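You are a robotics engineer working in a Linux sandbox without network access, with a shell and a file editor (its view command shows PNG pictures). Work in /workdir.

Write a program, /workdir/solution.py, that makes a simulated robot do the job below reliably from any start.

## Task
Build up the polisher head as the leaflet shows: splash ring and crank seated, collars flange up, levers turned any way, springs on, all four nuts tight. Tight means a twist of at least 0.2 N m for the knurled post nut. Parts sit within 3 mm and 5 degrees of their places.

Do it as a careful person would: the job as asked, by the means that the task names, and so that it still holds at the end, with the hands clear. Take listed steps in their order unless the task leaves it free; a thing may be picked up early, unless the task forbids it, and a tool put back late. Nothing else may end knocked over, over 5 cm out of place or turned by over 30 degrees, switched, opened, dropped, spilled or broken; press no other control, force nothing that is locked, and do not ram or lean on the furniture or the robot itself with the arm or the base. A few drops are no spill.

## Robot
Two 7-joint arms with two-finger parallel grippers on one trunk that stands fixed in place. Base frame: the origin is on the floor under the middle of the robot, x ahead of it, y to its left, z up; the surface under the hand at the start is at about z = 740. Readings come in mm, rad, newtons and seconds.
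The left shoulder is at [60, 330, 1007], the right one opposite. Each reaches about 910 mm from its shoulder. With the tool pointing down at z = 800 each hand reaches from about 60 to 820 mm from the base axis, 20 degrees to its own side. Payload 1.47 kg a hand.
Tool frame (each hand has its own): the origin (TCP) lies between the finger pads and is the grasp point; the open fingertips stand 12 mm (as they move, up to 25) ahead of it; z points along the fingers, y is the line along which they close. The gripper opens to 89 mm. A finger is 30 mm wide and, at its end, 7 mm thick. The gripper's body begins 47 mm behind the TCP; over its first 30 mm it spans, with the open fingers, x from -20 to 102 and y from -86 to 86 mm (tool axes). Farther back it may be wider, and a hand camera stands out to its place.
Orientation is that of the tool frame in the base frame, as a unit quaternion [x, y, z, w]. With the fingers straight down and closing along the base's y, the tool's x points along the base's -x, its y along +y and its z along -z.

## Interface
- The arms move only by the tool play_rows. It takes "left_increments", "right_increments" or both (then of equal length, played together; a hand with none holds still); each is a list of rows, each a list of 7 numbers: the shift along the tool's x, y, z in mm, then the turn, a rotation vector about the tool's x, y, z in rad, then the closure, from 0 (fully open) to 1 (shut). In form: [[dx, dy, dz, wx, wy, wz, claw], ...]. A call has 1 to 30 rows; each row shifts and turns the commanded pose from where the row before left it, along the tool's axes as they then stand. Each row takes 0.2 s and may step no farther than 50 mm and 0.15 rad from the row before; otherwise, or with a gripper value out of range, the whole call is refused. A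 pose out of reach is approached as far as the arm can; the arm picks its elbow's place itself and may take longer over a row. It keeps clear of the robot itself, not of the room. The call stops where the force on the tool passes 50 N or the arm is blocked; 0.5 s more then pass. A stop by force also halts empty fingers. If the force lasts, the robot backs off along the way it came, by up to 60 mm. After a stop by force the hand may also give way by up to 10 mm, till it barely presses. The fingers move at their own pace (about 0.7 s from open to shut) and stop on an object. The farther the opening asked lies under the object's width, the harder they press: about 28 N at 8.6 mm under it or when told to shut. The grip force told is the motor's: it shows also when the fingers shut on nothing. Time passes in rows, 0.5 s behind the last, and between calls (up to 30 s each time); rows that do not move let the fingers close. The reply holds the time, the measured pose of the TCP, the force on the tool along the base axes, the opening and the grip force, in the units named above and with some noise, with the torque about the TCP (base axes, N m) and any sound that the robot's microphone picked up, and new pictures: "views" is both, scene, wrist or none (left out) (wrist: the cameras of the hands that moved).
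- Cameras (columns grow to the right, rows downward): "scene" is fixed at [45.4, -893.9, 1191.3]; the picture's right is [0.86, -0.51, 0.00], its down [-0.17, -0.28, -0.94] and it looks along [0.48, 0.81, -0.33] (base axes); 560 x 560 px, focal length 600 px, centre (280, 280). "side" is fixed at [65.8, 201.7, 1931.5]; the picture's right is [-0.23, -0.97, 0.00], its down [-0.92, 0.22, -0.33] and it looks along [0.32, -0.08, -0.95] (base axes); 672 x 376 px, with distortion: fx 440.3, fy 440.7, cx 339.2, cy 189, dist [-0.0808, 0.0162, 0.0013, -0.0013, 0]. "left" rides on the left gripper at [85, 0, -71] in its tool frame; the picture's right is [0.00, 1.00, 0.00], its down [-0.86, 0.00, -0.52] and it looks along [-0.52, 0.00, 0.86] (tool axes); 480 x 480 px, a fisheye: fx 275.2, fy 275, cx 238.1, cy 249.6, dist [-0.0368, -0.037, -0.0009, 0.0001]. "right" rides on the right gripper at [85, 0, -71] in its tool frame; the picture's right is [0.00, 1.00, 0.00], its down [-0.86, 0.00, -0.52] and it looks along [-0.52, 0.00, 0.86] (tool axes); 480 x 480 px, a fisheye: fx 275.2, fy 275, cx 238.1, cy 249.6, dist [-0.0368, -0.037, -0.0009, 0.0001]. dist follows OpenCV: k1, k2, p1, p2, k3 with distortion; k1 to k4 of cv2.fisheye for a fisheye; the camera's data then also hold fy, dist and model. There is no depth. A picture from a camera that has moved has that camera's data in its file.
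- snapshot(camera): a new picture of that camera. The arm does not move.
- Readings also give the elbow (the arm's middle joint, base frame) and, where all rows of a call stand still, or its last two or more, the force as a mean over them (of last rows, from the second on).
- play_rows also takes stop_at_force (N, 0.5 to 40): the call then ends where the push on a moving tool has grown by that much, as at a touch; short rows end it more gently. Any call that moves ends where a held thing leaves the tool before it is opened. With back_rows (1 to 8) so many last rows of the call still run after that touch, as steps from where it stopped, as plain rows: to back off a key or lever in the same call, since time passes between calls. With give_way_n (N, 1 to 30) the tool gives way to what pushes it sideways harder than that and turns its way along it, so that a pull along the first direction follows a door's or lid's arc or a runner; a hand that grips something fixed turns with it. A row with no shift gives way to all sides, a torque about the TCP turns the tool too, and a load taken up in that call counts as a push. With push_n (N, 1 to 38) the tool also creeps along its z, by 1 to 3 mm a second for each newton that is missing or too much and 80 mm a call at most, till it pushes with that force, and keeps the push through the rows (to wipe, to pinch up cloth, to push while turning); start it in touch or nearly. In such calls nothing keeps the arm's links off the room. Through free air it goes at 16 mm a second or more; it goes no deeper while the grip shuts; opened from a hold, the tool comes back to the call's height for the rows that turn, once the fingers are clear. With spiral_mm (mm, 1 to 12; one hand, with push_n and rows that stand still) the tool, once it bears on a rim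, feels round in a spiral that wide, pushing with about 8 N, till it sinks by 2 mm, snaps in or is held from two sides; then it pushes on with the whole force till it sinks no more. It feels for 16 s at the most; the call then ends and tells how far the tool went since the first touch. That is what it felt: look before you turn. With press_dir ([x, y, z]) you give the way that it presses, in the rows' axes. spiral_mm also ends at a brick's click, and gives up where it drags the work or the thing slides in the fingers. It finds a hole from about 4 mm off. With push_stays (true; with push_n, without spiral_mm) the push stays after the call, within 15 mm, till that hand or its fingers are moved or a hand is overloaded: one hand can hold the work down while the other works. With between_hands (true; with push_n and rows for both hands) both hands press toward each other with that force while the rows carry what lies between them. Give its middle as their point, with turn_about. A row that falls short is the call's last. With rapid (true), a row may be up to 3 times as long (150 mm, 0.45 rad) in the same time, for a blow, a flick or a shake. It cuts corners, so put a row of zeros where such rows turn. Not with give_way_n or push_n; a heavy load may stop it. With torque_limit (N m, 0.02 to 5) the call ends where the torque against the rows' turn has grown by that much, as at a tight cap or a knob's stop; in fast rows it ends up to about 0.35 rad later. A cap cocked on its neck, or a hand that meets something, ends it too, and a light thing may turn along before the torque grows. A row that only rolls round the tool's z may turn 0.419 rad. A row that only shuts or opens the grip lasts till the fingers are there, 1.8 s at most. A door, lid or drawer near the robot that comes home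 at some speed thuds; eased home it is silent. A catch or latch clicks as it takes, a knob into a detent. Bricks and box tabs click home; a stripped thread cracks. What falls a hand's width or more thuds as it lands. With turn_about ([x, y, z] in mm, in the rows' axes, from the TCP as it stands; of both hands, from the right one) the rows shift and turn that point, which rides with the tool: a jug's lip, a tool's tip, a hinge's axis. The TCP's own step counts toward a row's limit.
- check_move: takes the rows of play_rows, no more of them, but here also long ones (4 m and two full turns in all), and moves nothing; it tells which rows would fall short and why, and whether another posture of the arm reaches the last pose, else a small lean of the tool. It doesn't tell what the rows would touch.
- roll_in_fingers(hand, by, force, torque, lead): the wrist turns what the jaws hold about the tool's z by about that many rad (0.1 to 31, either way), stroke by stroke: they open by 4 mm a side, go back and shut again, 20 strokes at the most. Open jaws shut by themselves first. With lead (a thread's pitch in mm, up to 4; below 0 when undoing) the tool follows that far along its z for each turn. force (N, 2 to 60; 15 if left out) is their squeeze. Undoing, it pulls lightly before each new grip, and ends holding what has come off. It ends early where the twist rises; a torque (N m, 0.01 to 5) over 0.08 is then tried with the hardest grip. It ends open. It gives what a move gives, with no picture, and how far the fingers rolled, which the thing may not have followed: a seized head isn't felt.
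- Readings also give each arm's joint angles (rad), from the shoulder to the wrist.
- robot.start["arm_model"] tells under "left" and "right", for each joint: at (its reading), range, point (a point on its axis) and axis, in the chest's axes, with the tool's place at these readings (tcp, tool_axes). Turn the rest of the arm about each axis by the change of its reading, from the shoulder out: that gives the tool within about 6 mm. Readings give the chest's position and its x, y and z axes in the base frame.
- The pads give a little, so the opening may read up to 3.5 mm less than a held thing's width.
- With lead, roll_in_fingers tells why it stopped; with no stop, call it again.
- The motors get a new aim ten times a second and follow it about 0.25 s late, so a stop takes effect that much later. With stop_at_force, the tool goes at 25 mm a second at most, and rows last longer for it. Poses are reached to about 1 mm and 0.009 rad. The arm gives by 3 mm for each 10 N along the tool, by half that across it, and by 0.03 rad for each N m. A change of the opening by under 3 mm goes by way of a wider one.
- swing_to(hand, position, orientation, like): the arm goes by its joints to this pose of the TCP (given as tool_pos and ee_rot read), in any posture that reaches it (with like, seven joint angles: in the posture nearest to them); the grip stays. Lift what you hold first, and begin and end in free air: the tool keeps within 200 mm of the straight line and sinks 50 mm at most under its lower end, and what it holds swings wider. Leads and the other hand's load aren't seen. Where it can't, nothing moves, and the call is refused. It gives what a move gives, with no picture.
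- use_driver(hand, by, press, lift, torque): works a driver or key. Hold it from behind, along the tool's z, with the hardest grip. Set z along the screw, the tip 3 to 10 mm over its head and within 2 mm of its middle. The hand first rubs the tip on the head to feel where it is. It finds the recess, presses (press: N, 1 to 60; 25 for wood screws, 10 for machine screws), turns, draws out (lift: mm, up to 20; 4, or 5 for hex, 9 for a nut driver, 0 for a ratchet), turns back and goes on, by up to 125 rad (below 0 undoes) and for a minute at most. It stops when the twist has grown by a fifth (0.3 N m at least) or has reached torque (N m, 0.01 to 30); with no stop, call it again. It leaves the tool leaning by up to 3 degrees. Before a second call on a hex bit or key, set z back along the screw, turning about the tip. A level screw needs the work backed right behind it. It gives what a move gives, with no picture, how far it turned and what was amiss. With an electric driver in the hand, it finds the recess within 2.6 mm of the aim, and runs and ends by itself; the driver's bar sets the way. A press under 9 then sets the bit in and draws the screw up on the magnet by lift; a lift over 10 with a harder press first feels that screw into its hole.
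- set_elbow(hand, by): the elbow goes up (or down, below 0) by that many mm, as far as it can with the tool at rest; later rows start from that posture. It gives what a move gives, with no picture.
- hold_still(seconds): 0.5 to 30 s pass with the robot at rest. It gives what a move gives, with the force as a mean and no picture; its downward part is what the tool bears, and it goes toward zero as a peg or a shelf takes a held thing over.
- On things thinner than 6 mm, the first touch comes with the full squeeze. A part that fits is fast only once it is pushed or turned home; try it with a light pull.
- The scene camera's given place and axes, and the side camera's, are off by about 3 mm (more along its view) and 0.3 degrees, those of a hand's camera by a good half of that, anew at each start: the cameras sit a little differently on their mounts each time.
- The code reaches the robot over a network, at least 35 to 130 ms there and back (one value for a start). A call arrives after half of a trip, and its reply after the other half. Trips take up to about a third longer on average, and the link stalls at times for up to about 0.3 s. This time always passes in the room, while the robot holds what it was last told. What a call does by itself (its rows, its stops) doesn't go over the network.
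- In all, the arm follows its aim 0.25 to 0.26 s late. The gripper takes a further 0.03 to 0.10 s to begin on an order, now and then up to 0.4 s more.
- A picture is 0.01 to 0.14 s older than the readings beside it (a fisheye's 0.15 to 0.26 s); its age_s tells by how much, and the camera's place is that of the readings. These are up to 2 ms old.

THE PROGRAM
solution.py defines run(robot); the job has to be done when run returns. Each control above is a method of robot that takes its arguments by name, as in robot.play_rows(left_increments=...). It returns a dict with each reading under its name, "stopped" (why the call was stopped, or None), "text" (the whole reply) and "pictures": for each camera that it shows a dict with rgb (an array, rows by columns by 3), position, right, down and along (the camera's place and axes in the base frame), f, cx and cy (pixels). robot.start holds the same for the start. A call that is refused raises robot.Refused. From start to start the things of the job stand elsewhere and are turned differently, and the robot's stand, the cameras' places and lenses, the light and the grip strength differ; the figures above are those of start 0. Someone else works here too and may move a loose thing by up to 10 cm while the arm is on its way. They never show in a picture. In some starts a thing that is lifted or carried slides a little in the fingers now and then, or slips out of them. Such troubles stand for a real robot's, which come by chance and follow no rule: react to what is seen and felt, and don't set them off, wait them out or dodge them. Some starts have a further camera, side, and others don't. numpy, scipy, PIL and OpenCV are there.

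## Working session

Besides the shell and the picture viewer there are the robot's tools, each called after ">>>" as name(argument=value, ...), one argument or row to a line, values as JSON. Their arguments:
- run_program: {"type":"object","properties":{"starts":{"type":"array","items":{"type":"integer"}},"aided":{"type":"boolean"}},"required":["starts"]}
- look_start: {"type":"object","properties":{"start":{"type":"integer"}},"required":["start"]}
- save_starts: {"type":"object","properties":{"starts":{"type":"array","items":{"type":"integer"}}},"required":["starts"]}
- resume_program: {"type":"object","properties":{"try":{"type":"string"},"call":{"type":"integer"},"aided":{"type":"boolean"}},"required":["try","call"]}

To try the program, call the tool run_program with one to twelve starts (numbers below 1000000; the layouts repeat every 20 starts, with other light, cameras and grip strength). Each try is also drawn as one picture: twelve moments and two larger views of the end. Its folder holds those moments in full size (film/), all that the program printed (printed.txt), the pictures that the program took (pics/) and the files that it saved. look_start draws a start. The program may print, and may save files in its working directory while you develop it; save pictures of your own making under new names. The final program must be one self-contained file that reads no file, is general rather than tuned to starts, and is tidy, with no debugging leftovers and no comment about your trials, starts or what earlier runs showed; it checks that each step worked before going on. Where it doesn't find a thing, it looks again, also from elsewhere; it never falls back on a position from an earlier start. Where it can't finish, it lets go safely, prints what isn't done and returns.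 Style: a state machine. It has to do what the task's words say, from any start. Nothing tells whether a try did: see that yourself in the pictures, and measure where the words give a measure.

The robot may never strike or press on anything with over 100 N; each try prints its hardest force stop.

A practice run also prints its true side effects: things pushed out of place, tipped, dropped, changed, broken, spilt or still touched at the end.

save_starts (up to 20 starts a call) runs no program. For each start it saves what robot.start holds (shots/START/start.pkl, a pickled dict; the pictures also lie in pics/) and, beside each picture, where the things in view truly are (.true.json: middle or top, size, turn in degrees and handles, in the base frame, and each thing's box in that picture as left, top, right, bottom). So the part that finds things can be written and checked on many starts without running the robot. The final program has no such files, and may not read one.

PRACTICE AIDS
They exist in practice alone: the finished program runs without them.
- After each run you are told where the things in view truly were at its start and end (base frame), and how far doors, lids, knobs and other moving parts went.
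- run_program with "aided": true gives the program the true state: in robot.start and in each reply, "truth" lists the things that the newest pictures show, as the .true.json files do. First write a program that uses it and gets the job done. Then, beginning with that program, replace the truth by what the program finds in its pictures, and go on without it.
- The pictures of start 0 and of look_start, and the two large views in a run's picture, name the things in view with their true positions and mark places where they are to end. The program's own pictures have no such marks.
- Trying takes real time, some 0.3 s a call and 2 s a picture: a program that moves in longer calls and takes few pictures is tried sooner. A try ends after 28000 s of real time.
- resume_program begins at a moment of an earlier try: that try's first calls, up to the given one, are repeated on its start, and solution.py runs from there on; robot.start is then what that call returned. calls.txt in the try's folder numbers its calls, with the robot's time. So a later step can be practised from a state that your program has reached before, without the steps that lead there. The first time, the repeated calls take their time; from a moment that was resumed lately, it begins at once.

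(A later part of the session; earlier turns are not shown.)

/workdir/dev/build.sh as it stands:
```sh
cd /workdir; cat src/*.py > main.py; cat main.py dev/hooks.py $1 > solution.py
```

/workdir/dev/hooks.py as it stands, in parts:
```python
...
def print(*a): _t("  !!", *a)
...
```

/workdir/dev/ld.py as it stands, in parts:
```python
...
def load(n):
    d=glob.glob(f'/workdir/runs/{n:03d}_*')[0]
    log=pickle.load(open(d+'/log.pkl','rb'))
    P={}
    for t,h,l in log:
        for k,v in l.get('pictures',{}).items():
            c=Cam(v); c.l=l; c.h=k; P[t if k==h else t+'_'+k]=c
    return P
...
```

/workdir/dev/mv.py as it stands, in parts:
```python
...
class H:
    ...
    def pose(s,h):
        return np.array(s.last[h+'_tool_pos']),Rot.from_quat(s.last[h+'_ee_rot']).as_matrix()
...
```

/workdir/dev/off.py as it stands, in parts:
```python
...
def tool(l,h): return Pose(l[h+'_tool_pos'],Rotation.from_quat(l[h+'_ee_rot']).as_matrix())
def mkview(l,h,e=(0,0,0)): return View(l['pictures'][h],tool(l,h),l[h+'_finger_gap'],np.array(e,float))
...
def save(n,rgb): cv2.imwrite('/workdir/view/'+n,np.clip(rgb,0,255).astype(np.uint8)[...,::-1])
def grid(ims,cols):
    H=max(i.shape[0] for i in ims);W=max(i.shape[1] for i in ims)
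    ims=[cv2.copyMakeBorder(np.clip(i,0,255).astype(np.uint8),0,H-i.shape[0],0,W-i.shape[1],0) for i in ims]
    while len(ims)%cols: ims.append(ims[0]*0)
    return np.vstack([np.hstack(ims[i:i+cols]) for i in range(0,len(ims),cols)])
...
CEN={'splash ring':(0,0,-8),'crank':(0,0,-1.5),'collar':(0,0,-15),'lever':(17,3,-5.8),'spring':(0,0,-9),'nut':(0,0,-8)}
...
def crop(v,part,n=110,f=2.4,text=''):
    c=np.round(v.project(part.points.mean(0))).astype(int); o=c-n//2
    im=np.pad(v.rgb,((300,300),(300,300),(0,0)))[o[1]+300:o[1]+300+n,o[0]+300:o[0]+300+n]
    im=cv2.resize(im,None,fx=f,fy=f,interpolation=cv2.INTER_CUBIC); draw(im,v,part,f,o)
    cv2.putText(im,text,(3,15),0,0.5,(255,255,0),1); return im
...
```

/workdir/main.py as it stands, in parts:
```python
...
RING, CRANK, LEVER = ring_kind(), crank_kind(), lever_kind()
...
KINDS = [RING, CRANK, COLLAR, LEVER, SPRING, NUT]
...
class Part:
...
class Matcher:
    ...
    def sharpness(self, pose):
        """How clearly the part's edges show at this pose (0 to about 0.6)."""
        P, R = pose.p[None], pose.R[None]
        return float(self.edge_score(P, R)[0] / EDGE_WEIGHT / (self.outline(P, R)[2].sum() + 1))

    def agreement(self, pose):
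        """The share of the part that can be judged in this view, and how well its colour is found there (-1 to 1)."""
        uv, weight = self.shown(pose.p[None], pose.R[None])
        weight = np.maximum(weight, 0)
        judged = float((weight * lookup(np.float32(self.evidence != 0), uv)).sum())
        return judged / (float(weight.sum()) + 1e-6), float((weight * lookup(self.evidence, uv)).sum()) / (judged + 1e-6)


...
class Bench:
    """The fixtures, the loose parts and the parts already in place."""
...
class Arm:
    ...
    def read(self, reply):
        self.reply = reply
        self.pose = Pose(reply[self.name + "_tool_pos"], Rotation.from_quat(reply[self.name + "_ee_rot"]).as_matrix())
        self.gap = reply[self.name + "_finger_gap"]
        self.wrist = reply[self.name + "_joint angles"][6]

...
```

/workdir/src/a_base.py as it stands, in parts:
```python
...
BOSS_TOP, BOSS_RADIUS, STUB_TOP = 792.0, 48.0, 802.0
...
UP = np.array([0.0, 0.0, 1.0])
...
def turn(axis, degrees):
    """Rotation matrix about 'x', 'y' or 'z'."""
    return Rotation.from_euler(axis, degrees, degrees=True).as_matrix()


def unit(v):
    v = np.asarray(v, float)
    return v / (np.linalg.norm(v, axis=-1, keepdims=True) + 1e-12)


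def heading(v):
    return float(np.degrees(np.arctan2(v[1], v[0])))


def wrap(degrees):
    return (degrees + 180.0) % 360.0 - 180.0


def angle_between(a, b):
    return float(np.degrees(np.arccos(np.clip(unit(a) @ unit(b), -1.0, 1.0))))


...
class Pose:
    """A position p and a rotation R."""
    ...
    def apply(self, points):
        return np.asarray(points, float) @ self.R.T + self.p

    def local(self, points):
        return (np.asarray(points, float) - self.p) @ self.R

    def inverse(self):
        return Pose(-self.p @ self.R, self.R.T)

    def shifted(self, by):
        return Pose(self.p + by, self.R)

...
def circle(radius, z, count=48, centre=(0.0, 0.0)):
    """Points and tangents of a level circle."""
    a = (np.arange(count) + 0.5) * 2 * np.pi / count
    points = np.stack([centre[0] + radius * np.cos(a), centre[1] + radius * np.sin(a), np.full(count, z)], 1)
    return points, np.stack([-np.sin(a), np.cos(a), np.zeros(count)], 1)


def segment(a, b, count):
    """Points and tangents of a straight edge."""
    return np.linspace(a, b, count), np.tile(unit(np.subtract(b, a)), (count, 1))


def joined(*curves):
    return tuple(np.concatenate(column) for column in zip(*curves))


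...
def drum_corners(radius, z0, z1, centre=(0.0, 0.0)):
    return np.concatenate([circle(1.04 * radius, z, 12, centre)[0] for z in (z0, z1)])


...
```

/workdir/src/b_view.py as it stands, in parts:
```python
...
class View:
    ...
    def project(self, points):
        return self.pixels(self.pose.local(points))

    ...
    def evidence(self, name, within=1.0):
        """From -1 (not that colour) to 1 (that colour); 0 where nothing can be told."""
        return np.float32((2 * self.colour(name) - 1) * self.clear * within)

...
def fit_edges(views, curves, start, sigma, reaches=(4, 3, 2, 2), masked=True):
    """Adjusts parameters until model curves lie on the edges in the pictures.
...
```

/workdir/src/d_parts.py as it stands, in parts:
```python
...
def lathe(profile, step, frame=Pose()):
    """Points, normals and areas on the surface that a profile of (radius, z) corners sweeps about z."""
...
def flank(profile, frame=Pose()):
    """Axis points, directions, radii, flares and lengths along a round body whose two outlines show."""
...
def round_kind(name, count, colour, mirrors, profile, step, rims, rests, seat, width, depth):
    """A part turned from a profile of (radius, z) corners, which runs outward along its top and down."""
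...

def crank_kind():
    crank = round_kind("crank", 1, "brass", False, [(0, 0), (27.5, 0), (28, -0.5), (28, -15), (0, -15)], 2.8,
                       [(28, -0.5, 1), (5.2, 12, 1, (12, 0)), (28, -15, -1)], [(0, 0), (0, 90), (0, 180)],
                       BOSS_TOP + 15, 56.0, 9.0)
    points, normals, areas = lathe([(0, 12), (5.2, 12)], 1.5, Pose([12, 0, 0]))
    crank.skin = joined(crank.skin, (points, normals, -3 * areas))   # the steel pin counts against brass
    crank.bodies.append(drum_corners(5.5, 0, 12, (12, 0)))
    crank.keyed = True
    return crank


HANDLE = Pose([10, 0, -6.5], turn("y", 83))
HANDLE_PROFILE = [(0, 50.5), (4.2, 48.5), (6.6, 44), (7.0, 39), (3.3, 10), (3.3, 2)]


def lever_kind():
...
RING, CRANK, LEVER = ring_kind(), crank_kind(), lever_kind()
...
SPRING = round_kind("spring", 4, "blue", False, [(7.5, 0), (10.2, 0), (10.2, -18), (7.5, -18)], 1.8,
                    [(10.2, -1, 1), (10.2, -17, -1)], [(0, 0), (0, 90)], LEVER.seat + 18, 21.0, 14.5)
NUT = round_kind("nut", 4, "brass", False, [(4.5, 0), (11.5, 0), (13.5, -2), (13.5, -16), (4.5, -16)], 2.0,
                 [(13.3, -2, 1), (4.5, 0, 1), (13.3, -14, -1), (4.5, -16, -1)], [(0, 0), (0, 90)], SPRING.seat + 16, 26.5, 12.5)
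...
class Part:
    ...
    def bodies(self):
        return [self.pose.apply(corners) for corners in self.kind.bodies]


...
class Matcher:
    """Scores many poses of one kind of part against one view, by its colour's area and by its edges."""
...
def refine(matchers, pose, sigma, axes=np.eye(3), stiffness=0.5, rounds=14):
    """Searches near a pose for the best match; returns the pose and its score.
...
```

View /workdir/runs/013_start4/film.png

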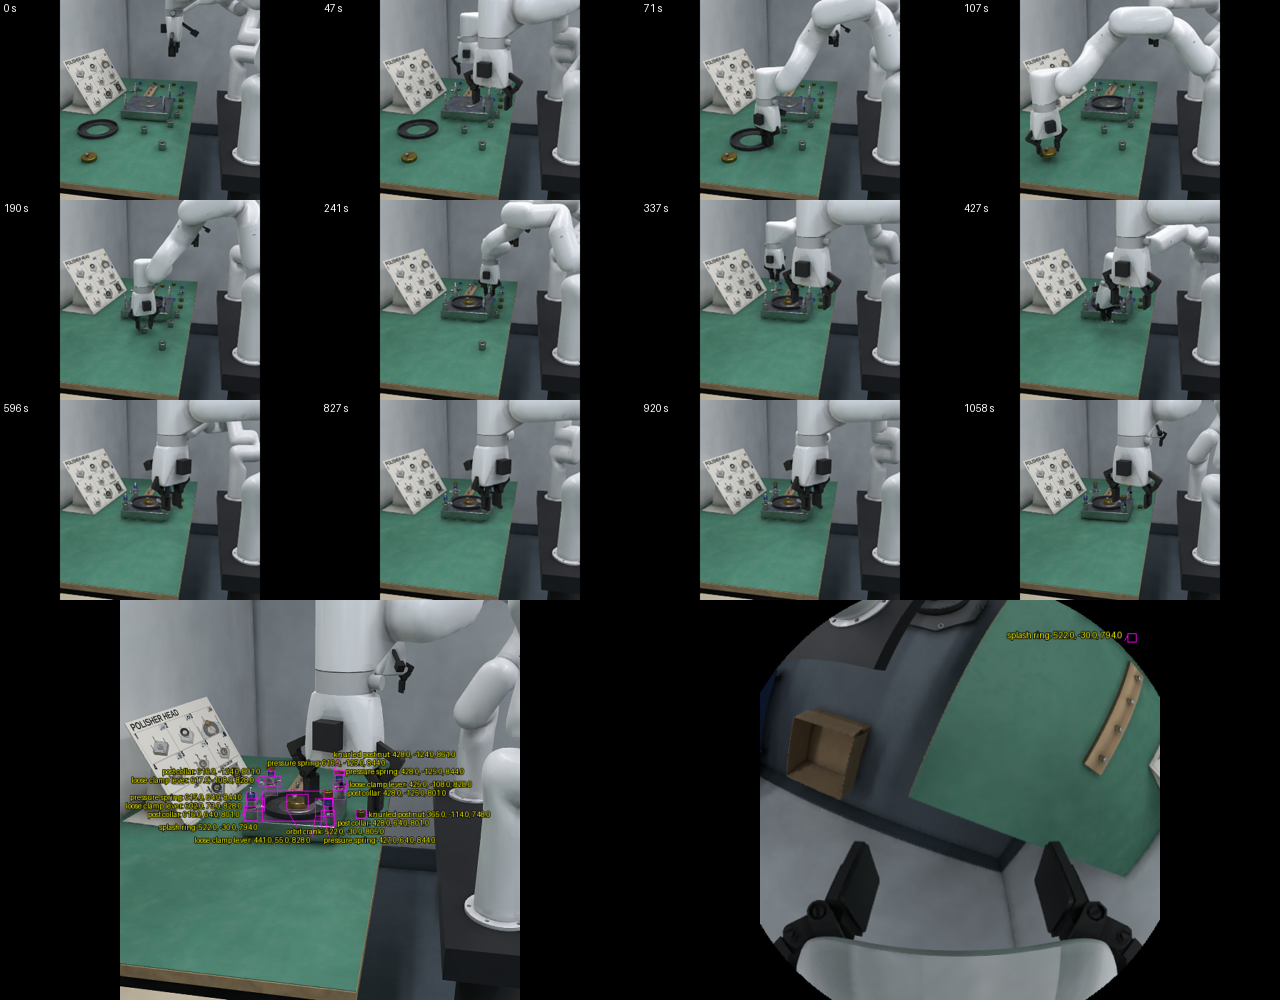

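```bash
cd /workdir && cat >> dev/off.py <<'E'
def hlog(n,s):
    """new-format log: (calls, benches)"""
    C=[];B=[]
    with open(f'/workdir/runs/{n:03d}_start{s}/log.pkl','rb') as f:
        while True:
            try: d=pickle.load(f)
            except Exception: break
            (B if 'bench' in d else C).append(d)
    return C,B
def hview(d,err=None):
    h=d['hand'];r=dict(d['reply']);p=r['pictures'][h]
    r['pictures']={h:dict(p,rgb=cv2.imdecode(p['rgb'],1))}
    return mkview(r,h,d['err'][h] if err is None else err)
KN={k.name:k for k in KINDS}
def hbench(B,n):
    d=[b for b in B if b['n']<=n][-1]['bench'];P=lambda q:q and Pose(*q)
    b=Bench(P(d['plate']),P(d['strip']),P(d['leaflet']),d['outline'])
    b.loose=[Part(KN[k],P(q)) for k,q in d['loose']];b.placed=[Part(KN[k],P(q)) for k,q in d['placed']]
    return b
def pics(C,state=None,kind=None): return [d for d in C if d['reply']['pictures'] and state in(None,d['state']) and kind in(None,d['kind'])]
class FakeRobot:
    Refused=ValueError
    def __init__(s,st): s.start=st
    def check_move(s,**k): return {}
E
cat > dev/t9.py <<'E'
from off import *
ims=[]
for s,yaw,c in((0,122,(526,575)),(4,39,(640,453))):
    C,B=hlog(13,s)
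    d=pics(C,'approach','crank')[0];v=hview(d);P=Pose([*c,755],turn('z',yaw))
    ims.append(crop(v,Part(CRANK,P),150,3))
    g=[d for d in C if d['state']=='grasp' and d['kind']=='crank'][2];held=tool(g['reply'],g['hand']).inverse()@P
    d=pics(C,'carry','crank')[0];v=hview(d)
    ims.append(crop(v,Part(CRANK,v.tool@held),150,3)); print(held.p)
save('a.png',grid(ims,2))
E
cd dev && python t9.py
```

```text
[-0.83 -0.15 12.  ]
[ 0.7  -0.05 13.2 ]
```

View /workdir/view/a.png

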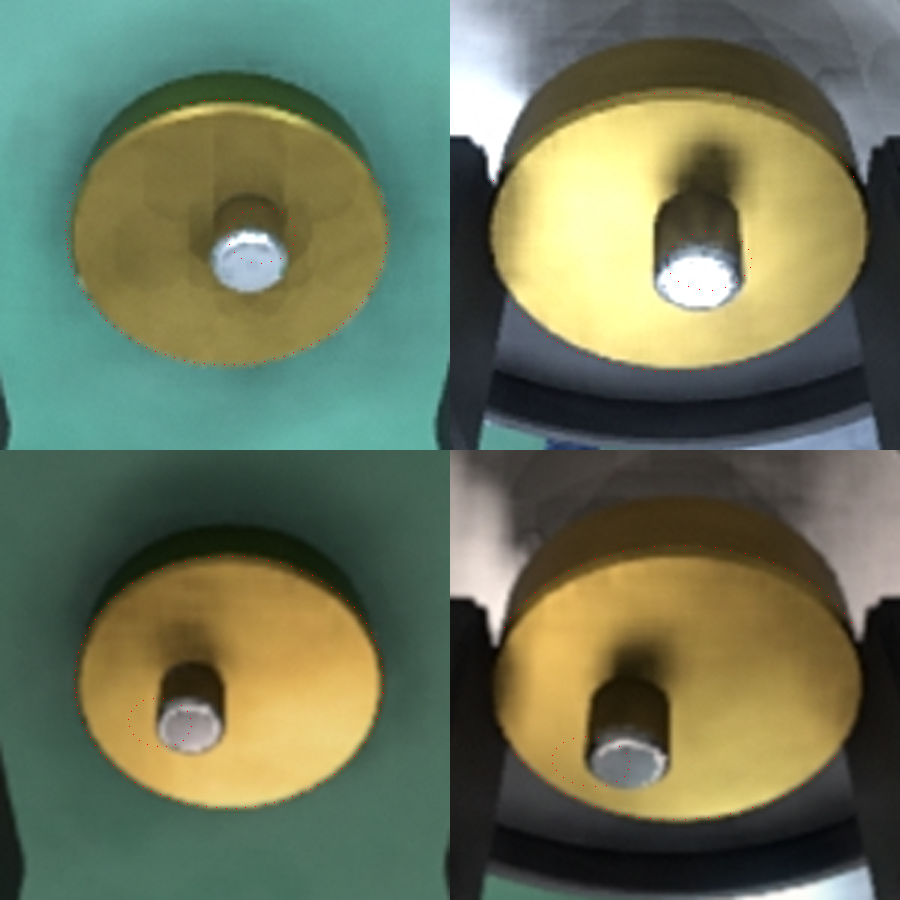

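```bash
cd /workdir/dev && cat > t9.py <<'E'
from off import *
ims=[]
for s,yaw,c in((0,122,(526,575)),(4,39,(640,453))):
    C,B=hlog(13,s)
    for st in('approach','carry'):
        d=pics(C,st,'crank')[0];v=hview(d);P=Pose([*c,755],turn('z',yaw))
        if st=='carry':
            g=[d for d in C if d['state']=='grasp' and d['kind']=='crank'][2];P=v.tool@tool(g['reply'],g['hand']).inverse()@P
        eye=P.local(v.pose.p);e=unit(eye[:2]);side=np.array([-e[1],e[0],0])
        def half(r,z,c,front,n=48,m=0.2):
            p,t=circle(r,z,n,c);k=front*(circle(1,0,n)[0][:,:2]@e)>m;return p[k],t[k]
        def disc(x,_):
            p,t=joined(half(x[3],0,(0,0),-1),half(x[3],-15,(0,0),1,m=.4));return P.apply(p+x[:3]),t@P.R.T
        x,sh=fit_edges([v],disc,[0,0,0,28],[2,2,0.05,1],reaches=(4,3,2),masked=True)
        def pinc(y,_):
            c=np.r_[y[:2],0]
            p,t=joined(half(y[3],y[2],y[:2],-1,24,0),half(y[3],0,y[:2],1,24),*[segment(c+k*y[3]*side+[0,0,2],c+k*y[3]*side+[0,0,10],10) for k in(-1,1)]);return P.apply(p+x[:3]),t@P.R.T
        y,sh2=fit_edges([v],pinc,[8,0,12,5.5],[3,2,2,1],reaches=(4,3,2,2))
        print(s,st,x,round(sh,2),y,round(sh2,2),np.hypot(*y[:2]),heading(y))
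        o=np.round(v.project(P.p)).astype(int)-60
        im=cv2.resize(v.rgb[o[1]:o[1]+120,o[0]:o[0]+120],None,fx=3,fy=3,interpolation=cv2.INTER_CUBIC)
        for u in v.project(np.r_[disc(x,0)[0],pinc(y,0)[0]]): cv2.circle(im,tuple(np.round((u-o+.5)*3-.5).astype(int)),1,(255,0,0),-1)
        ims.append(im)
save('a.png',grid(ims,4))
E
python t9.py
```

```text
0 approach [-0.33 -0.69 -0.   27.33] 1.0 [ 7.11  0.43 13.13  5.24] 0.69 7.120760526226928 3.461693189066033
0 carry [ 0.95 -0.21 -0.   27.03] 1.0 [ 6.75 -0.08 10.56  5.8 ] 0.93 6.75407206874287 -0.7043246711440521
4 approach [-0.03 -0.13 -0.   27.25] 1.0 [ 6.89  0.31 10.    5.91] 0.93 6.893953832582084 2.5399169303743143
4 carry [ 0.12  0.07 -0.   27.28] 0.86 [ 7.    0.42 10.91  5.87] 0.93 7.016905323430305 3.407690448765585
```

View /workdir/view/a.png

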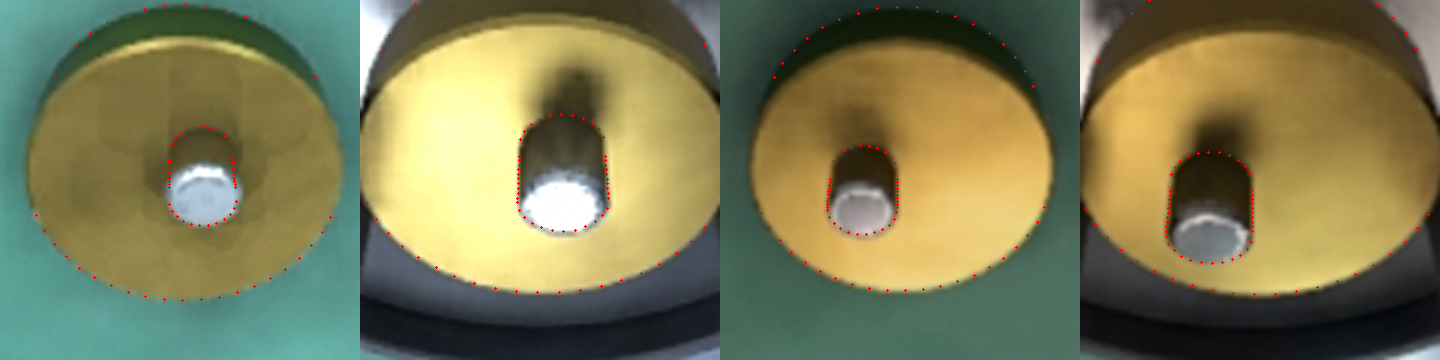

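```bash
cd /workdir && python - <<'E'
p='src/d_parts.py'; s=open(p).read()
a=s.index('def crank_kind'); b=s.index('HANDLE = Pose')
s=s[:a]+'''def crank_kind():
    throw = (7.0, 0.0)
    crank = round_kind("crank", 1, "brass", False, [(0, 0), (27.2, 0), (28, -0.8), (28, -15), (0, -15)], 2.8,
                       [(27.5, -0.4, 1), (5.6, 11.6, 1, throw), (6, 0, -1, throw), (27.5, -14.6, -1)],
                       [(0, 0), (0, 90), (0, 180)], BOSS_TOP + 15, 56.0, 9.0)
    points, normals, areas = lathe([(0, 12), (5.2, 12)], 1.5, Pose([*throw, 0]))
    crank.skin = joined(crank.skin, (points, normals, -3 * areas))   # the steel pin counts against brass
    centres, along, radii, flares, lengths = flank([(6, 11), (6, 0.5)], Pose([*throw, 0]))
    crank.flanks = joined(crank.flanks, (centres, along, radii, flares, 4 * lengths))
    crank.bodies.append(drum_corners(6, 0, 12, throw))
    crank.keyed = True
    return crank


'''+s[b:]
s=s.replace("(5.6, 11.6, 1, throw), (6, 0, -1, throw), ","(5.6, 11.6, 1, throw), ")
open(p,'w').write(s)
E
sh dev/build.sh; cd dev; cat > t10.py <<'E'
from off import *
def cases(n,s):
    C,B=hlog(n,s)
    for i,d in enumerate(C):
        if d['state']=='approach' and d['reply']['pictures']:
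            rest=C[i+1:i+9]
            g=[x for x in rest if x['state']=='grasp']; c=[x for x in rest if x['state']=='carry' and x['reply']['pictures']]
            if len(g)<4 or not c or rest[0]['state']!='grasp': continue
            k=KN[d['kind']];P=Pose(*g[0]['part']);cen=P.apply(CEN[k.name])
            T=[t for t in d['reply']['truth'] if k.name in t['name'] and np.linalg.norm(cen-t['centre'])<8]
            if T: yield k,d,g,c[0],P,T[0]
if __name__=='__main__':
  for a in sys.argv[1:]:
    n,s=map(int,a.split(':'));rows={}
    for k,d,g,c,P,T in cases(n,s):
        if k is LEVER: continue
        tl=tool(g[2]['reply'],d['hand']);true=Pose(np.array(T['centre'])-P.R@CEN[k.name],turn('z',T['yaw']+90) if k is CRANK else P.R);true.p[2]=740+k.height
        v=hview(d);m=Matcher(k,v,v.evidence(k.colour),P.p)
        P2,_=refine([m],P,[2,2,0,0,0,8*k.keyed],rounds=14)
        e=(P2.p-true.p)@tl.R; h=tl.inverse()@true; h0=tl.inverse()@P2
        if k is not RING: h.p[1]=h0.p[1]=0
        v=hview(c);pose=v.tool@h0;m=Matcher(k,v,v.evidence(k.colour) if k in(SPRING,NUT) else None,pose.p);out=[]
        for sz,sr in((1,1.5),(0.01,0.01)):
            q,sc=refine([m],pose,[1.5,.5,sz,.01,sr,4*k.keyed],v.tool.R,stiffness=3.,rounds=20);q=v.tool.inverse()@q;out+=[q.p-h.p]
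            if k is CRANK: out+=[round(wrap((tl@q).yaw-true.yaw),1)]
        print(d['hand'][0],k.name[-6:],'hover',e[:2],round(wrap(P2.yaw-true.yaw),1) if k.keyed else '','hand',*out)
E
python t10.py 13:0 13:4 | sed 's/  */ /g'
```

```text
l h ring hover [-1.52 -0.12] hand [-1.42 2.26 2.56] [-0.25 2.38 0. ]
l crank hover [-0.41 0.44] -0.1 hand [-1.59 0.34 1.6 ] -0.1 [ 1.09 0.31 -0. ] -0.0
l collar hover [-0.1 0.16] hand [-0.75 -0.13 -0.06] [-0.8 -0.12 -0. ]
l collar hover [-0.26 -0.21] hand [-0.91 0.3 0.05] [-0.82 0.32 0. ]
l collar hover [-0.18 0.05] hand [0.24 0.08 0.22] [ 0.43 0.04 -0. ]
l collar hover [-0.52 0.07] hand [-1.07 0.34 0.14] [-0.95 0.35 0. ]
r spring hover [0.63 0.02] hand [-1.56 0.52 -0.74] [-2.23 0.5 -0. ]
r spring hover [0.36 0.06] hand [-1.84 0.13 -1.19] [-3.22 0.12 0. ]
l spring hover [-1.02 0.3 ] hand [-2.36 -0.11 -0.83] [-2.43 -0.2 0. ]
l h ring hover [-1.06 -0.66] hand [-1.41 1.61 2.69] [-0.71 2.07 0. ]
l h ring hover [-0.59 -0.51] hand [-1.82 1.69 2.25] [-0.73 2.35 0.01]
l crank hover [-0.59 0.14] -6.8 hand [-1.63 -0.22 0.69] -5.4 [-1.09 -0.18 -0. ] -5.1
l collar hover [-0.05 -0.13] hand [0.26 0.18 0.25] [ 0.51 0.14 -0. ]
l collar hover [0.37 0.04] hand [-0.3 -0.43 -0.06] [-0.35 -0.43 -0. ]
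l collar hover [ 0.82 -0.16] hand [ 0.76 0.38 -0.28] [ 0.51 0.37 -0. ]
r collar hover [-0.3 -0.72] hand [-0.47 -0.14 0.26] [-0.25 -0.14 0. ]
r spring hover [-0.07 -1. ] hand [-1.99 0.29 -0.29] [-2.1 0.19 -0. ]
l spring hover [ 0.77 -0.34] hand [-1.9 -0.18 -1.18] [-1.21 -0.19 -0. ]
r spring hover [-0.16 -0.2 ] hand [-2.59 -0.05 -1.19] [-2.94 0.65 0. ]
r spring hover [-0.11 0.16] hand [-2.09 0.07 -0.77] [-2.86 -0.31 -0. ]
r nut hover [-0.69 -1.41] hand [-1.79 -1.02 1.09] [-0.65 -0.9 -0. ]
```

```bash
cd /workdir/dev && cat > t11.py <<'E'
# in-hand slide detection + post-release check statistics
from t10 import *
for a in sys.argv[1:]:
    n,s=map(int,a.split(':'));C,B=hlog(n,s);o1=[];o2=[]
    for k,d,g,c,P,T in cases(n,s):
        h0=Pose(*g[3]['held']);v=hview(c);pose=v.tool@h0
        m=Matcher(k,v,v.evidence(k.colour) if k in(SPRING,NUT) else None,pose.p)
        q0,s0=refine([m],pose,[.5,.5,.5,0,0,2*k.keyed],v.tool.R,stiffness=3.,rounds=8)
        q,sc=refine([m],pose,[3,.5,3,.5,5,4*k.keyed],v.tool.R,stiffness=1.,rounds=20)
        o1.append('%s %.2f/%.2f d%.1f a%.0f'%(k.name[-6:],m.sharpness(q0),m.sharpness(q),np.linalg.norm(q.p-pose.p),angle_between(q.R[:,2],pose.R[:,2])))
    for d in pics(C,'let_go'):
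        k=KN[d['kind']];v=hview(d);P=Pose(*d['part']);m=Matcher(k,v,v.evidence(k.colour) if k in(SPRING,NUT) else None,P.p)
        r=[refine([m],P.shifted(z*UP),[.5,.5,1.5,0,0,4*k.keyed],stiffness=1.,rounds=8) for z in (0,5,10,15,20,25,30)]
        b=max(r,key=lambda x:x[1])
        o2.append('%s sh%.2f ag%.2f dz%.1f r%.2f'%(k.name[-6:],m.sharpness(r[0][0]),m.agreement(r[0][0])[1] if m.evidence is not None else 0,b[0].p[2]-P.p[2],max(x[1] for x in r[2:])/r[0][1]))
    print(' | '.join(o1));print(' | '.join(o2))
ims=[crop(hview(d),Part(KN[d['kind']],Pose(*d['part'])),130,1.6,d['kind']) for d in pics(C,'let_go')[1::2]]
save('a.png',grid(ims,4))
E
python t11.py 13:0 13:4
```

```text
h ring 0.38/0.48 d2.8 a2 | crank 0.54/0.57 d2.1 a0 | collar 0.46/0.46 d2.8 a2 | collar 0.59/0.59 d1.0 a0 | collar 0.63/0.63 d0.5 a1 | collar 0.68/0.68 d1.1 a0 | lever 0.37/0.38 d2.7 a2 | lever 0.37/0.44 d3.6 a2 | lever 0.34/0.34 d0.3 a1 | lever 0.31/0.32 d3.9 a5 | spring 0.25/0.26 d8.3 a27 | spring 0.25/0.31 d9.8 a25 | spring 0.29/0.28 d9.8 a27
h ring sh0.40 ag0.00 dz-1.6 r0.61 | crank sh0.45 ag0.00 dz0.1 r0.89 | collar sh0.26 ag0.00 dz4.4 r0.94 | collar sh0.26 ag0.00 dz1.2 r0.21 | collar sh0.30 ag0.00 dz1.2 r0.29 | collar sh0.38 ag0.00 dz1.4 r0.90 | lever sh0.22 ag0.00 dz-0.6 r0.72 | lever sh0.20 ag0.00 dz-0.7 r0.61 | lever sh0.18 ag0.00 dz-0.8 r0.63 | lever sh0.21 ag0.00 dz-1.8 r0.36 | spring sh0.24 ag0.77 dz-1.5 r0.80 | spring sh0.20 ag0.82 dz-1.0 r0.79 | spring sh0.36 ag0.80 dz0.3 r0.89
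h ring 0.30/0.36 d2.9 a1 | h ring 0.37/0.43 d2.8 a2 | crank 0.54/0.55 d2.6 a1 | collar 0.62/0.62 d0.7 a1 | collar 0.56/0.56 d1.3 a1 | collar 0.65/0.65 d5.0 a4 | collar 0.42/0.42 d1.6 a1 | lever 0.32/0.33 d4.2 a2 | lever 0.48/0.49 d0.4 a1 | lever 0.38/0.47 d2.9 a4 | lever 0.29/0.30 d1.1 a3 | lever 0.37/0.39 d3.0 a3 | spring 0.28/0.05 d6.3 a21 | spring 0.37/0.48 d5.4 a8 | spring 0.38/0.35 d8.9 a25 | spring 0.40/0.38 d10.7 a26 | nut 0.33/0.32 d11.5 a5
h ring sh0.40 ag0.00 dz-1.8 r0.39 | crank sh0.49 ag0.00 dz-1.0 r0.92 | collar sh0.38 ag0.00 dz-1.3 r0.81 | collar sh0.22 ag0.00 dz-1.0 r0.44 | collar sh0.30 ag0.00 dz-0.4 r0.06 | collar sh0.27 ag0.00 dz1.4 r0.88 | lever sh0.23 ag0.00 dz-0.8 r0.75 | lever sh0.30 ag0.00 dz-1.5 r0.64 | lever sh0.18 ag0.00 dz-2.0 r0.48 | lever sh0.23 ag0.00 dz-2.2 r0.16 | spring sh0.30 ag0.65 dz-0.9 r0.86 | spring sh0.28 ag0.78 dz-3.0 r0.69 | spring sh0.35 ag0.76 dz-0.1 r0.87 | spring sh0.28 ag0.72 dz-1.8 r0.81 | nut sh0.39 ag0.72 dz-0.8 r0.93 | nut sh0.42 ag0.77 dz-0.7 r0.91 | nut sh0.30 ag0.71 dz-1.9 r0.89
```

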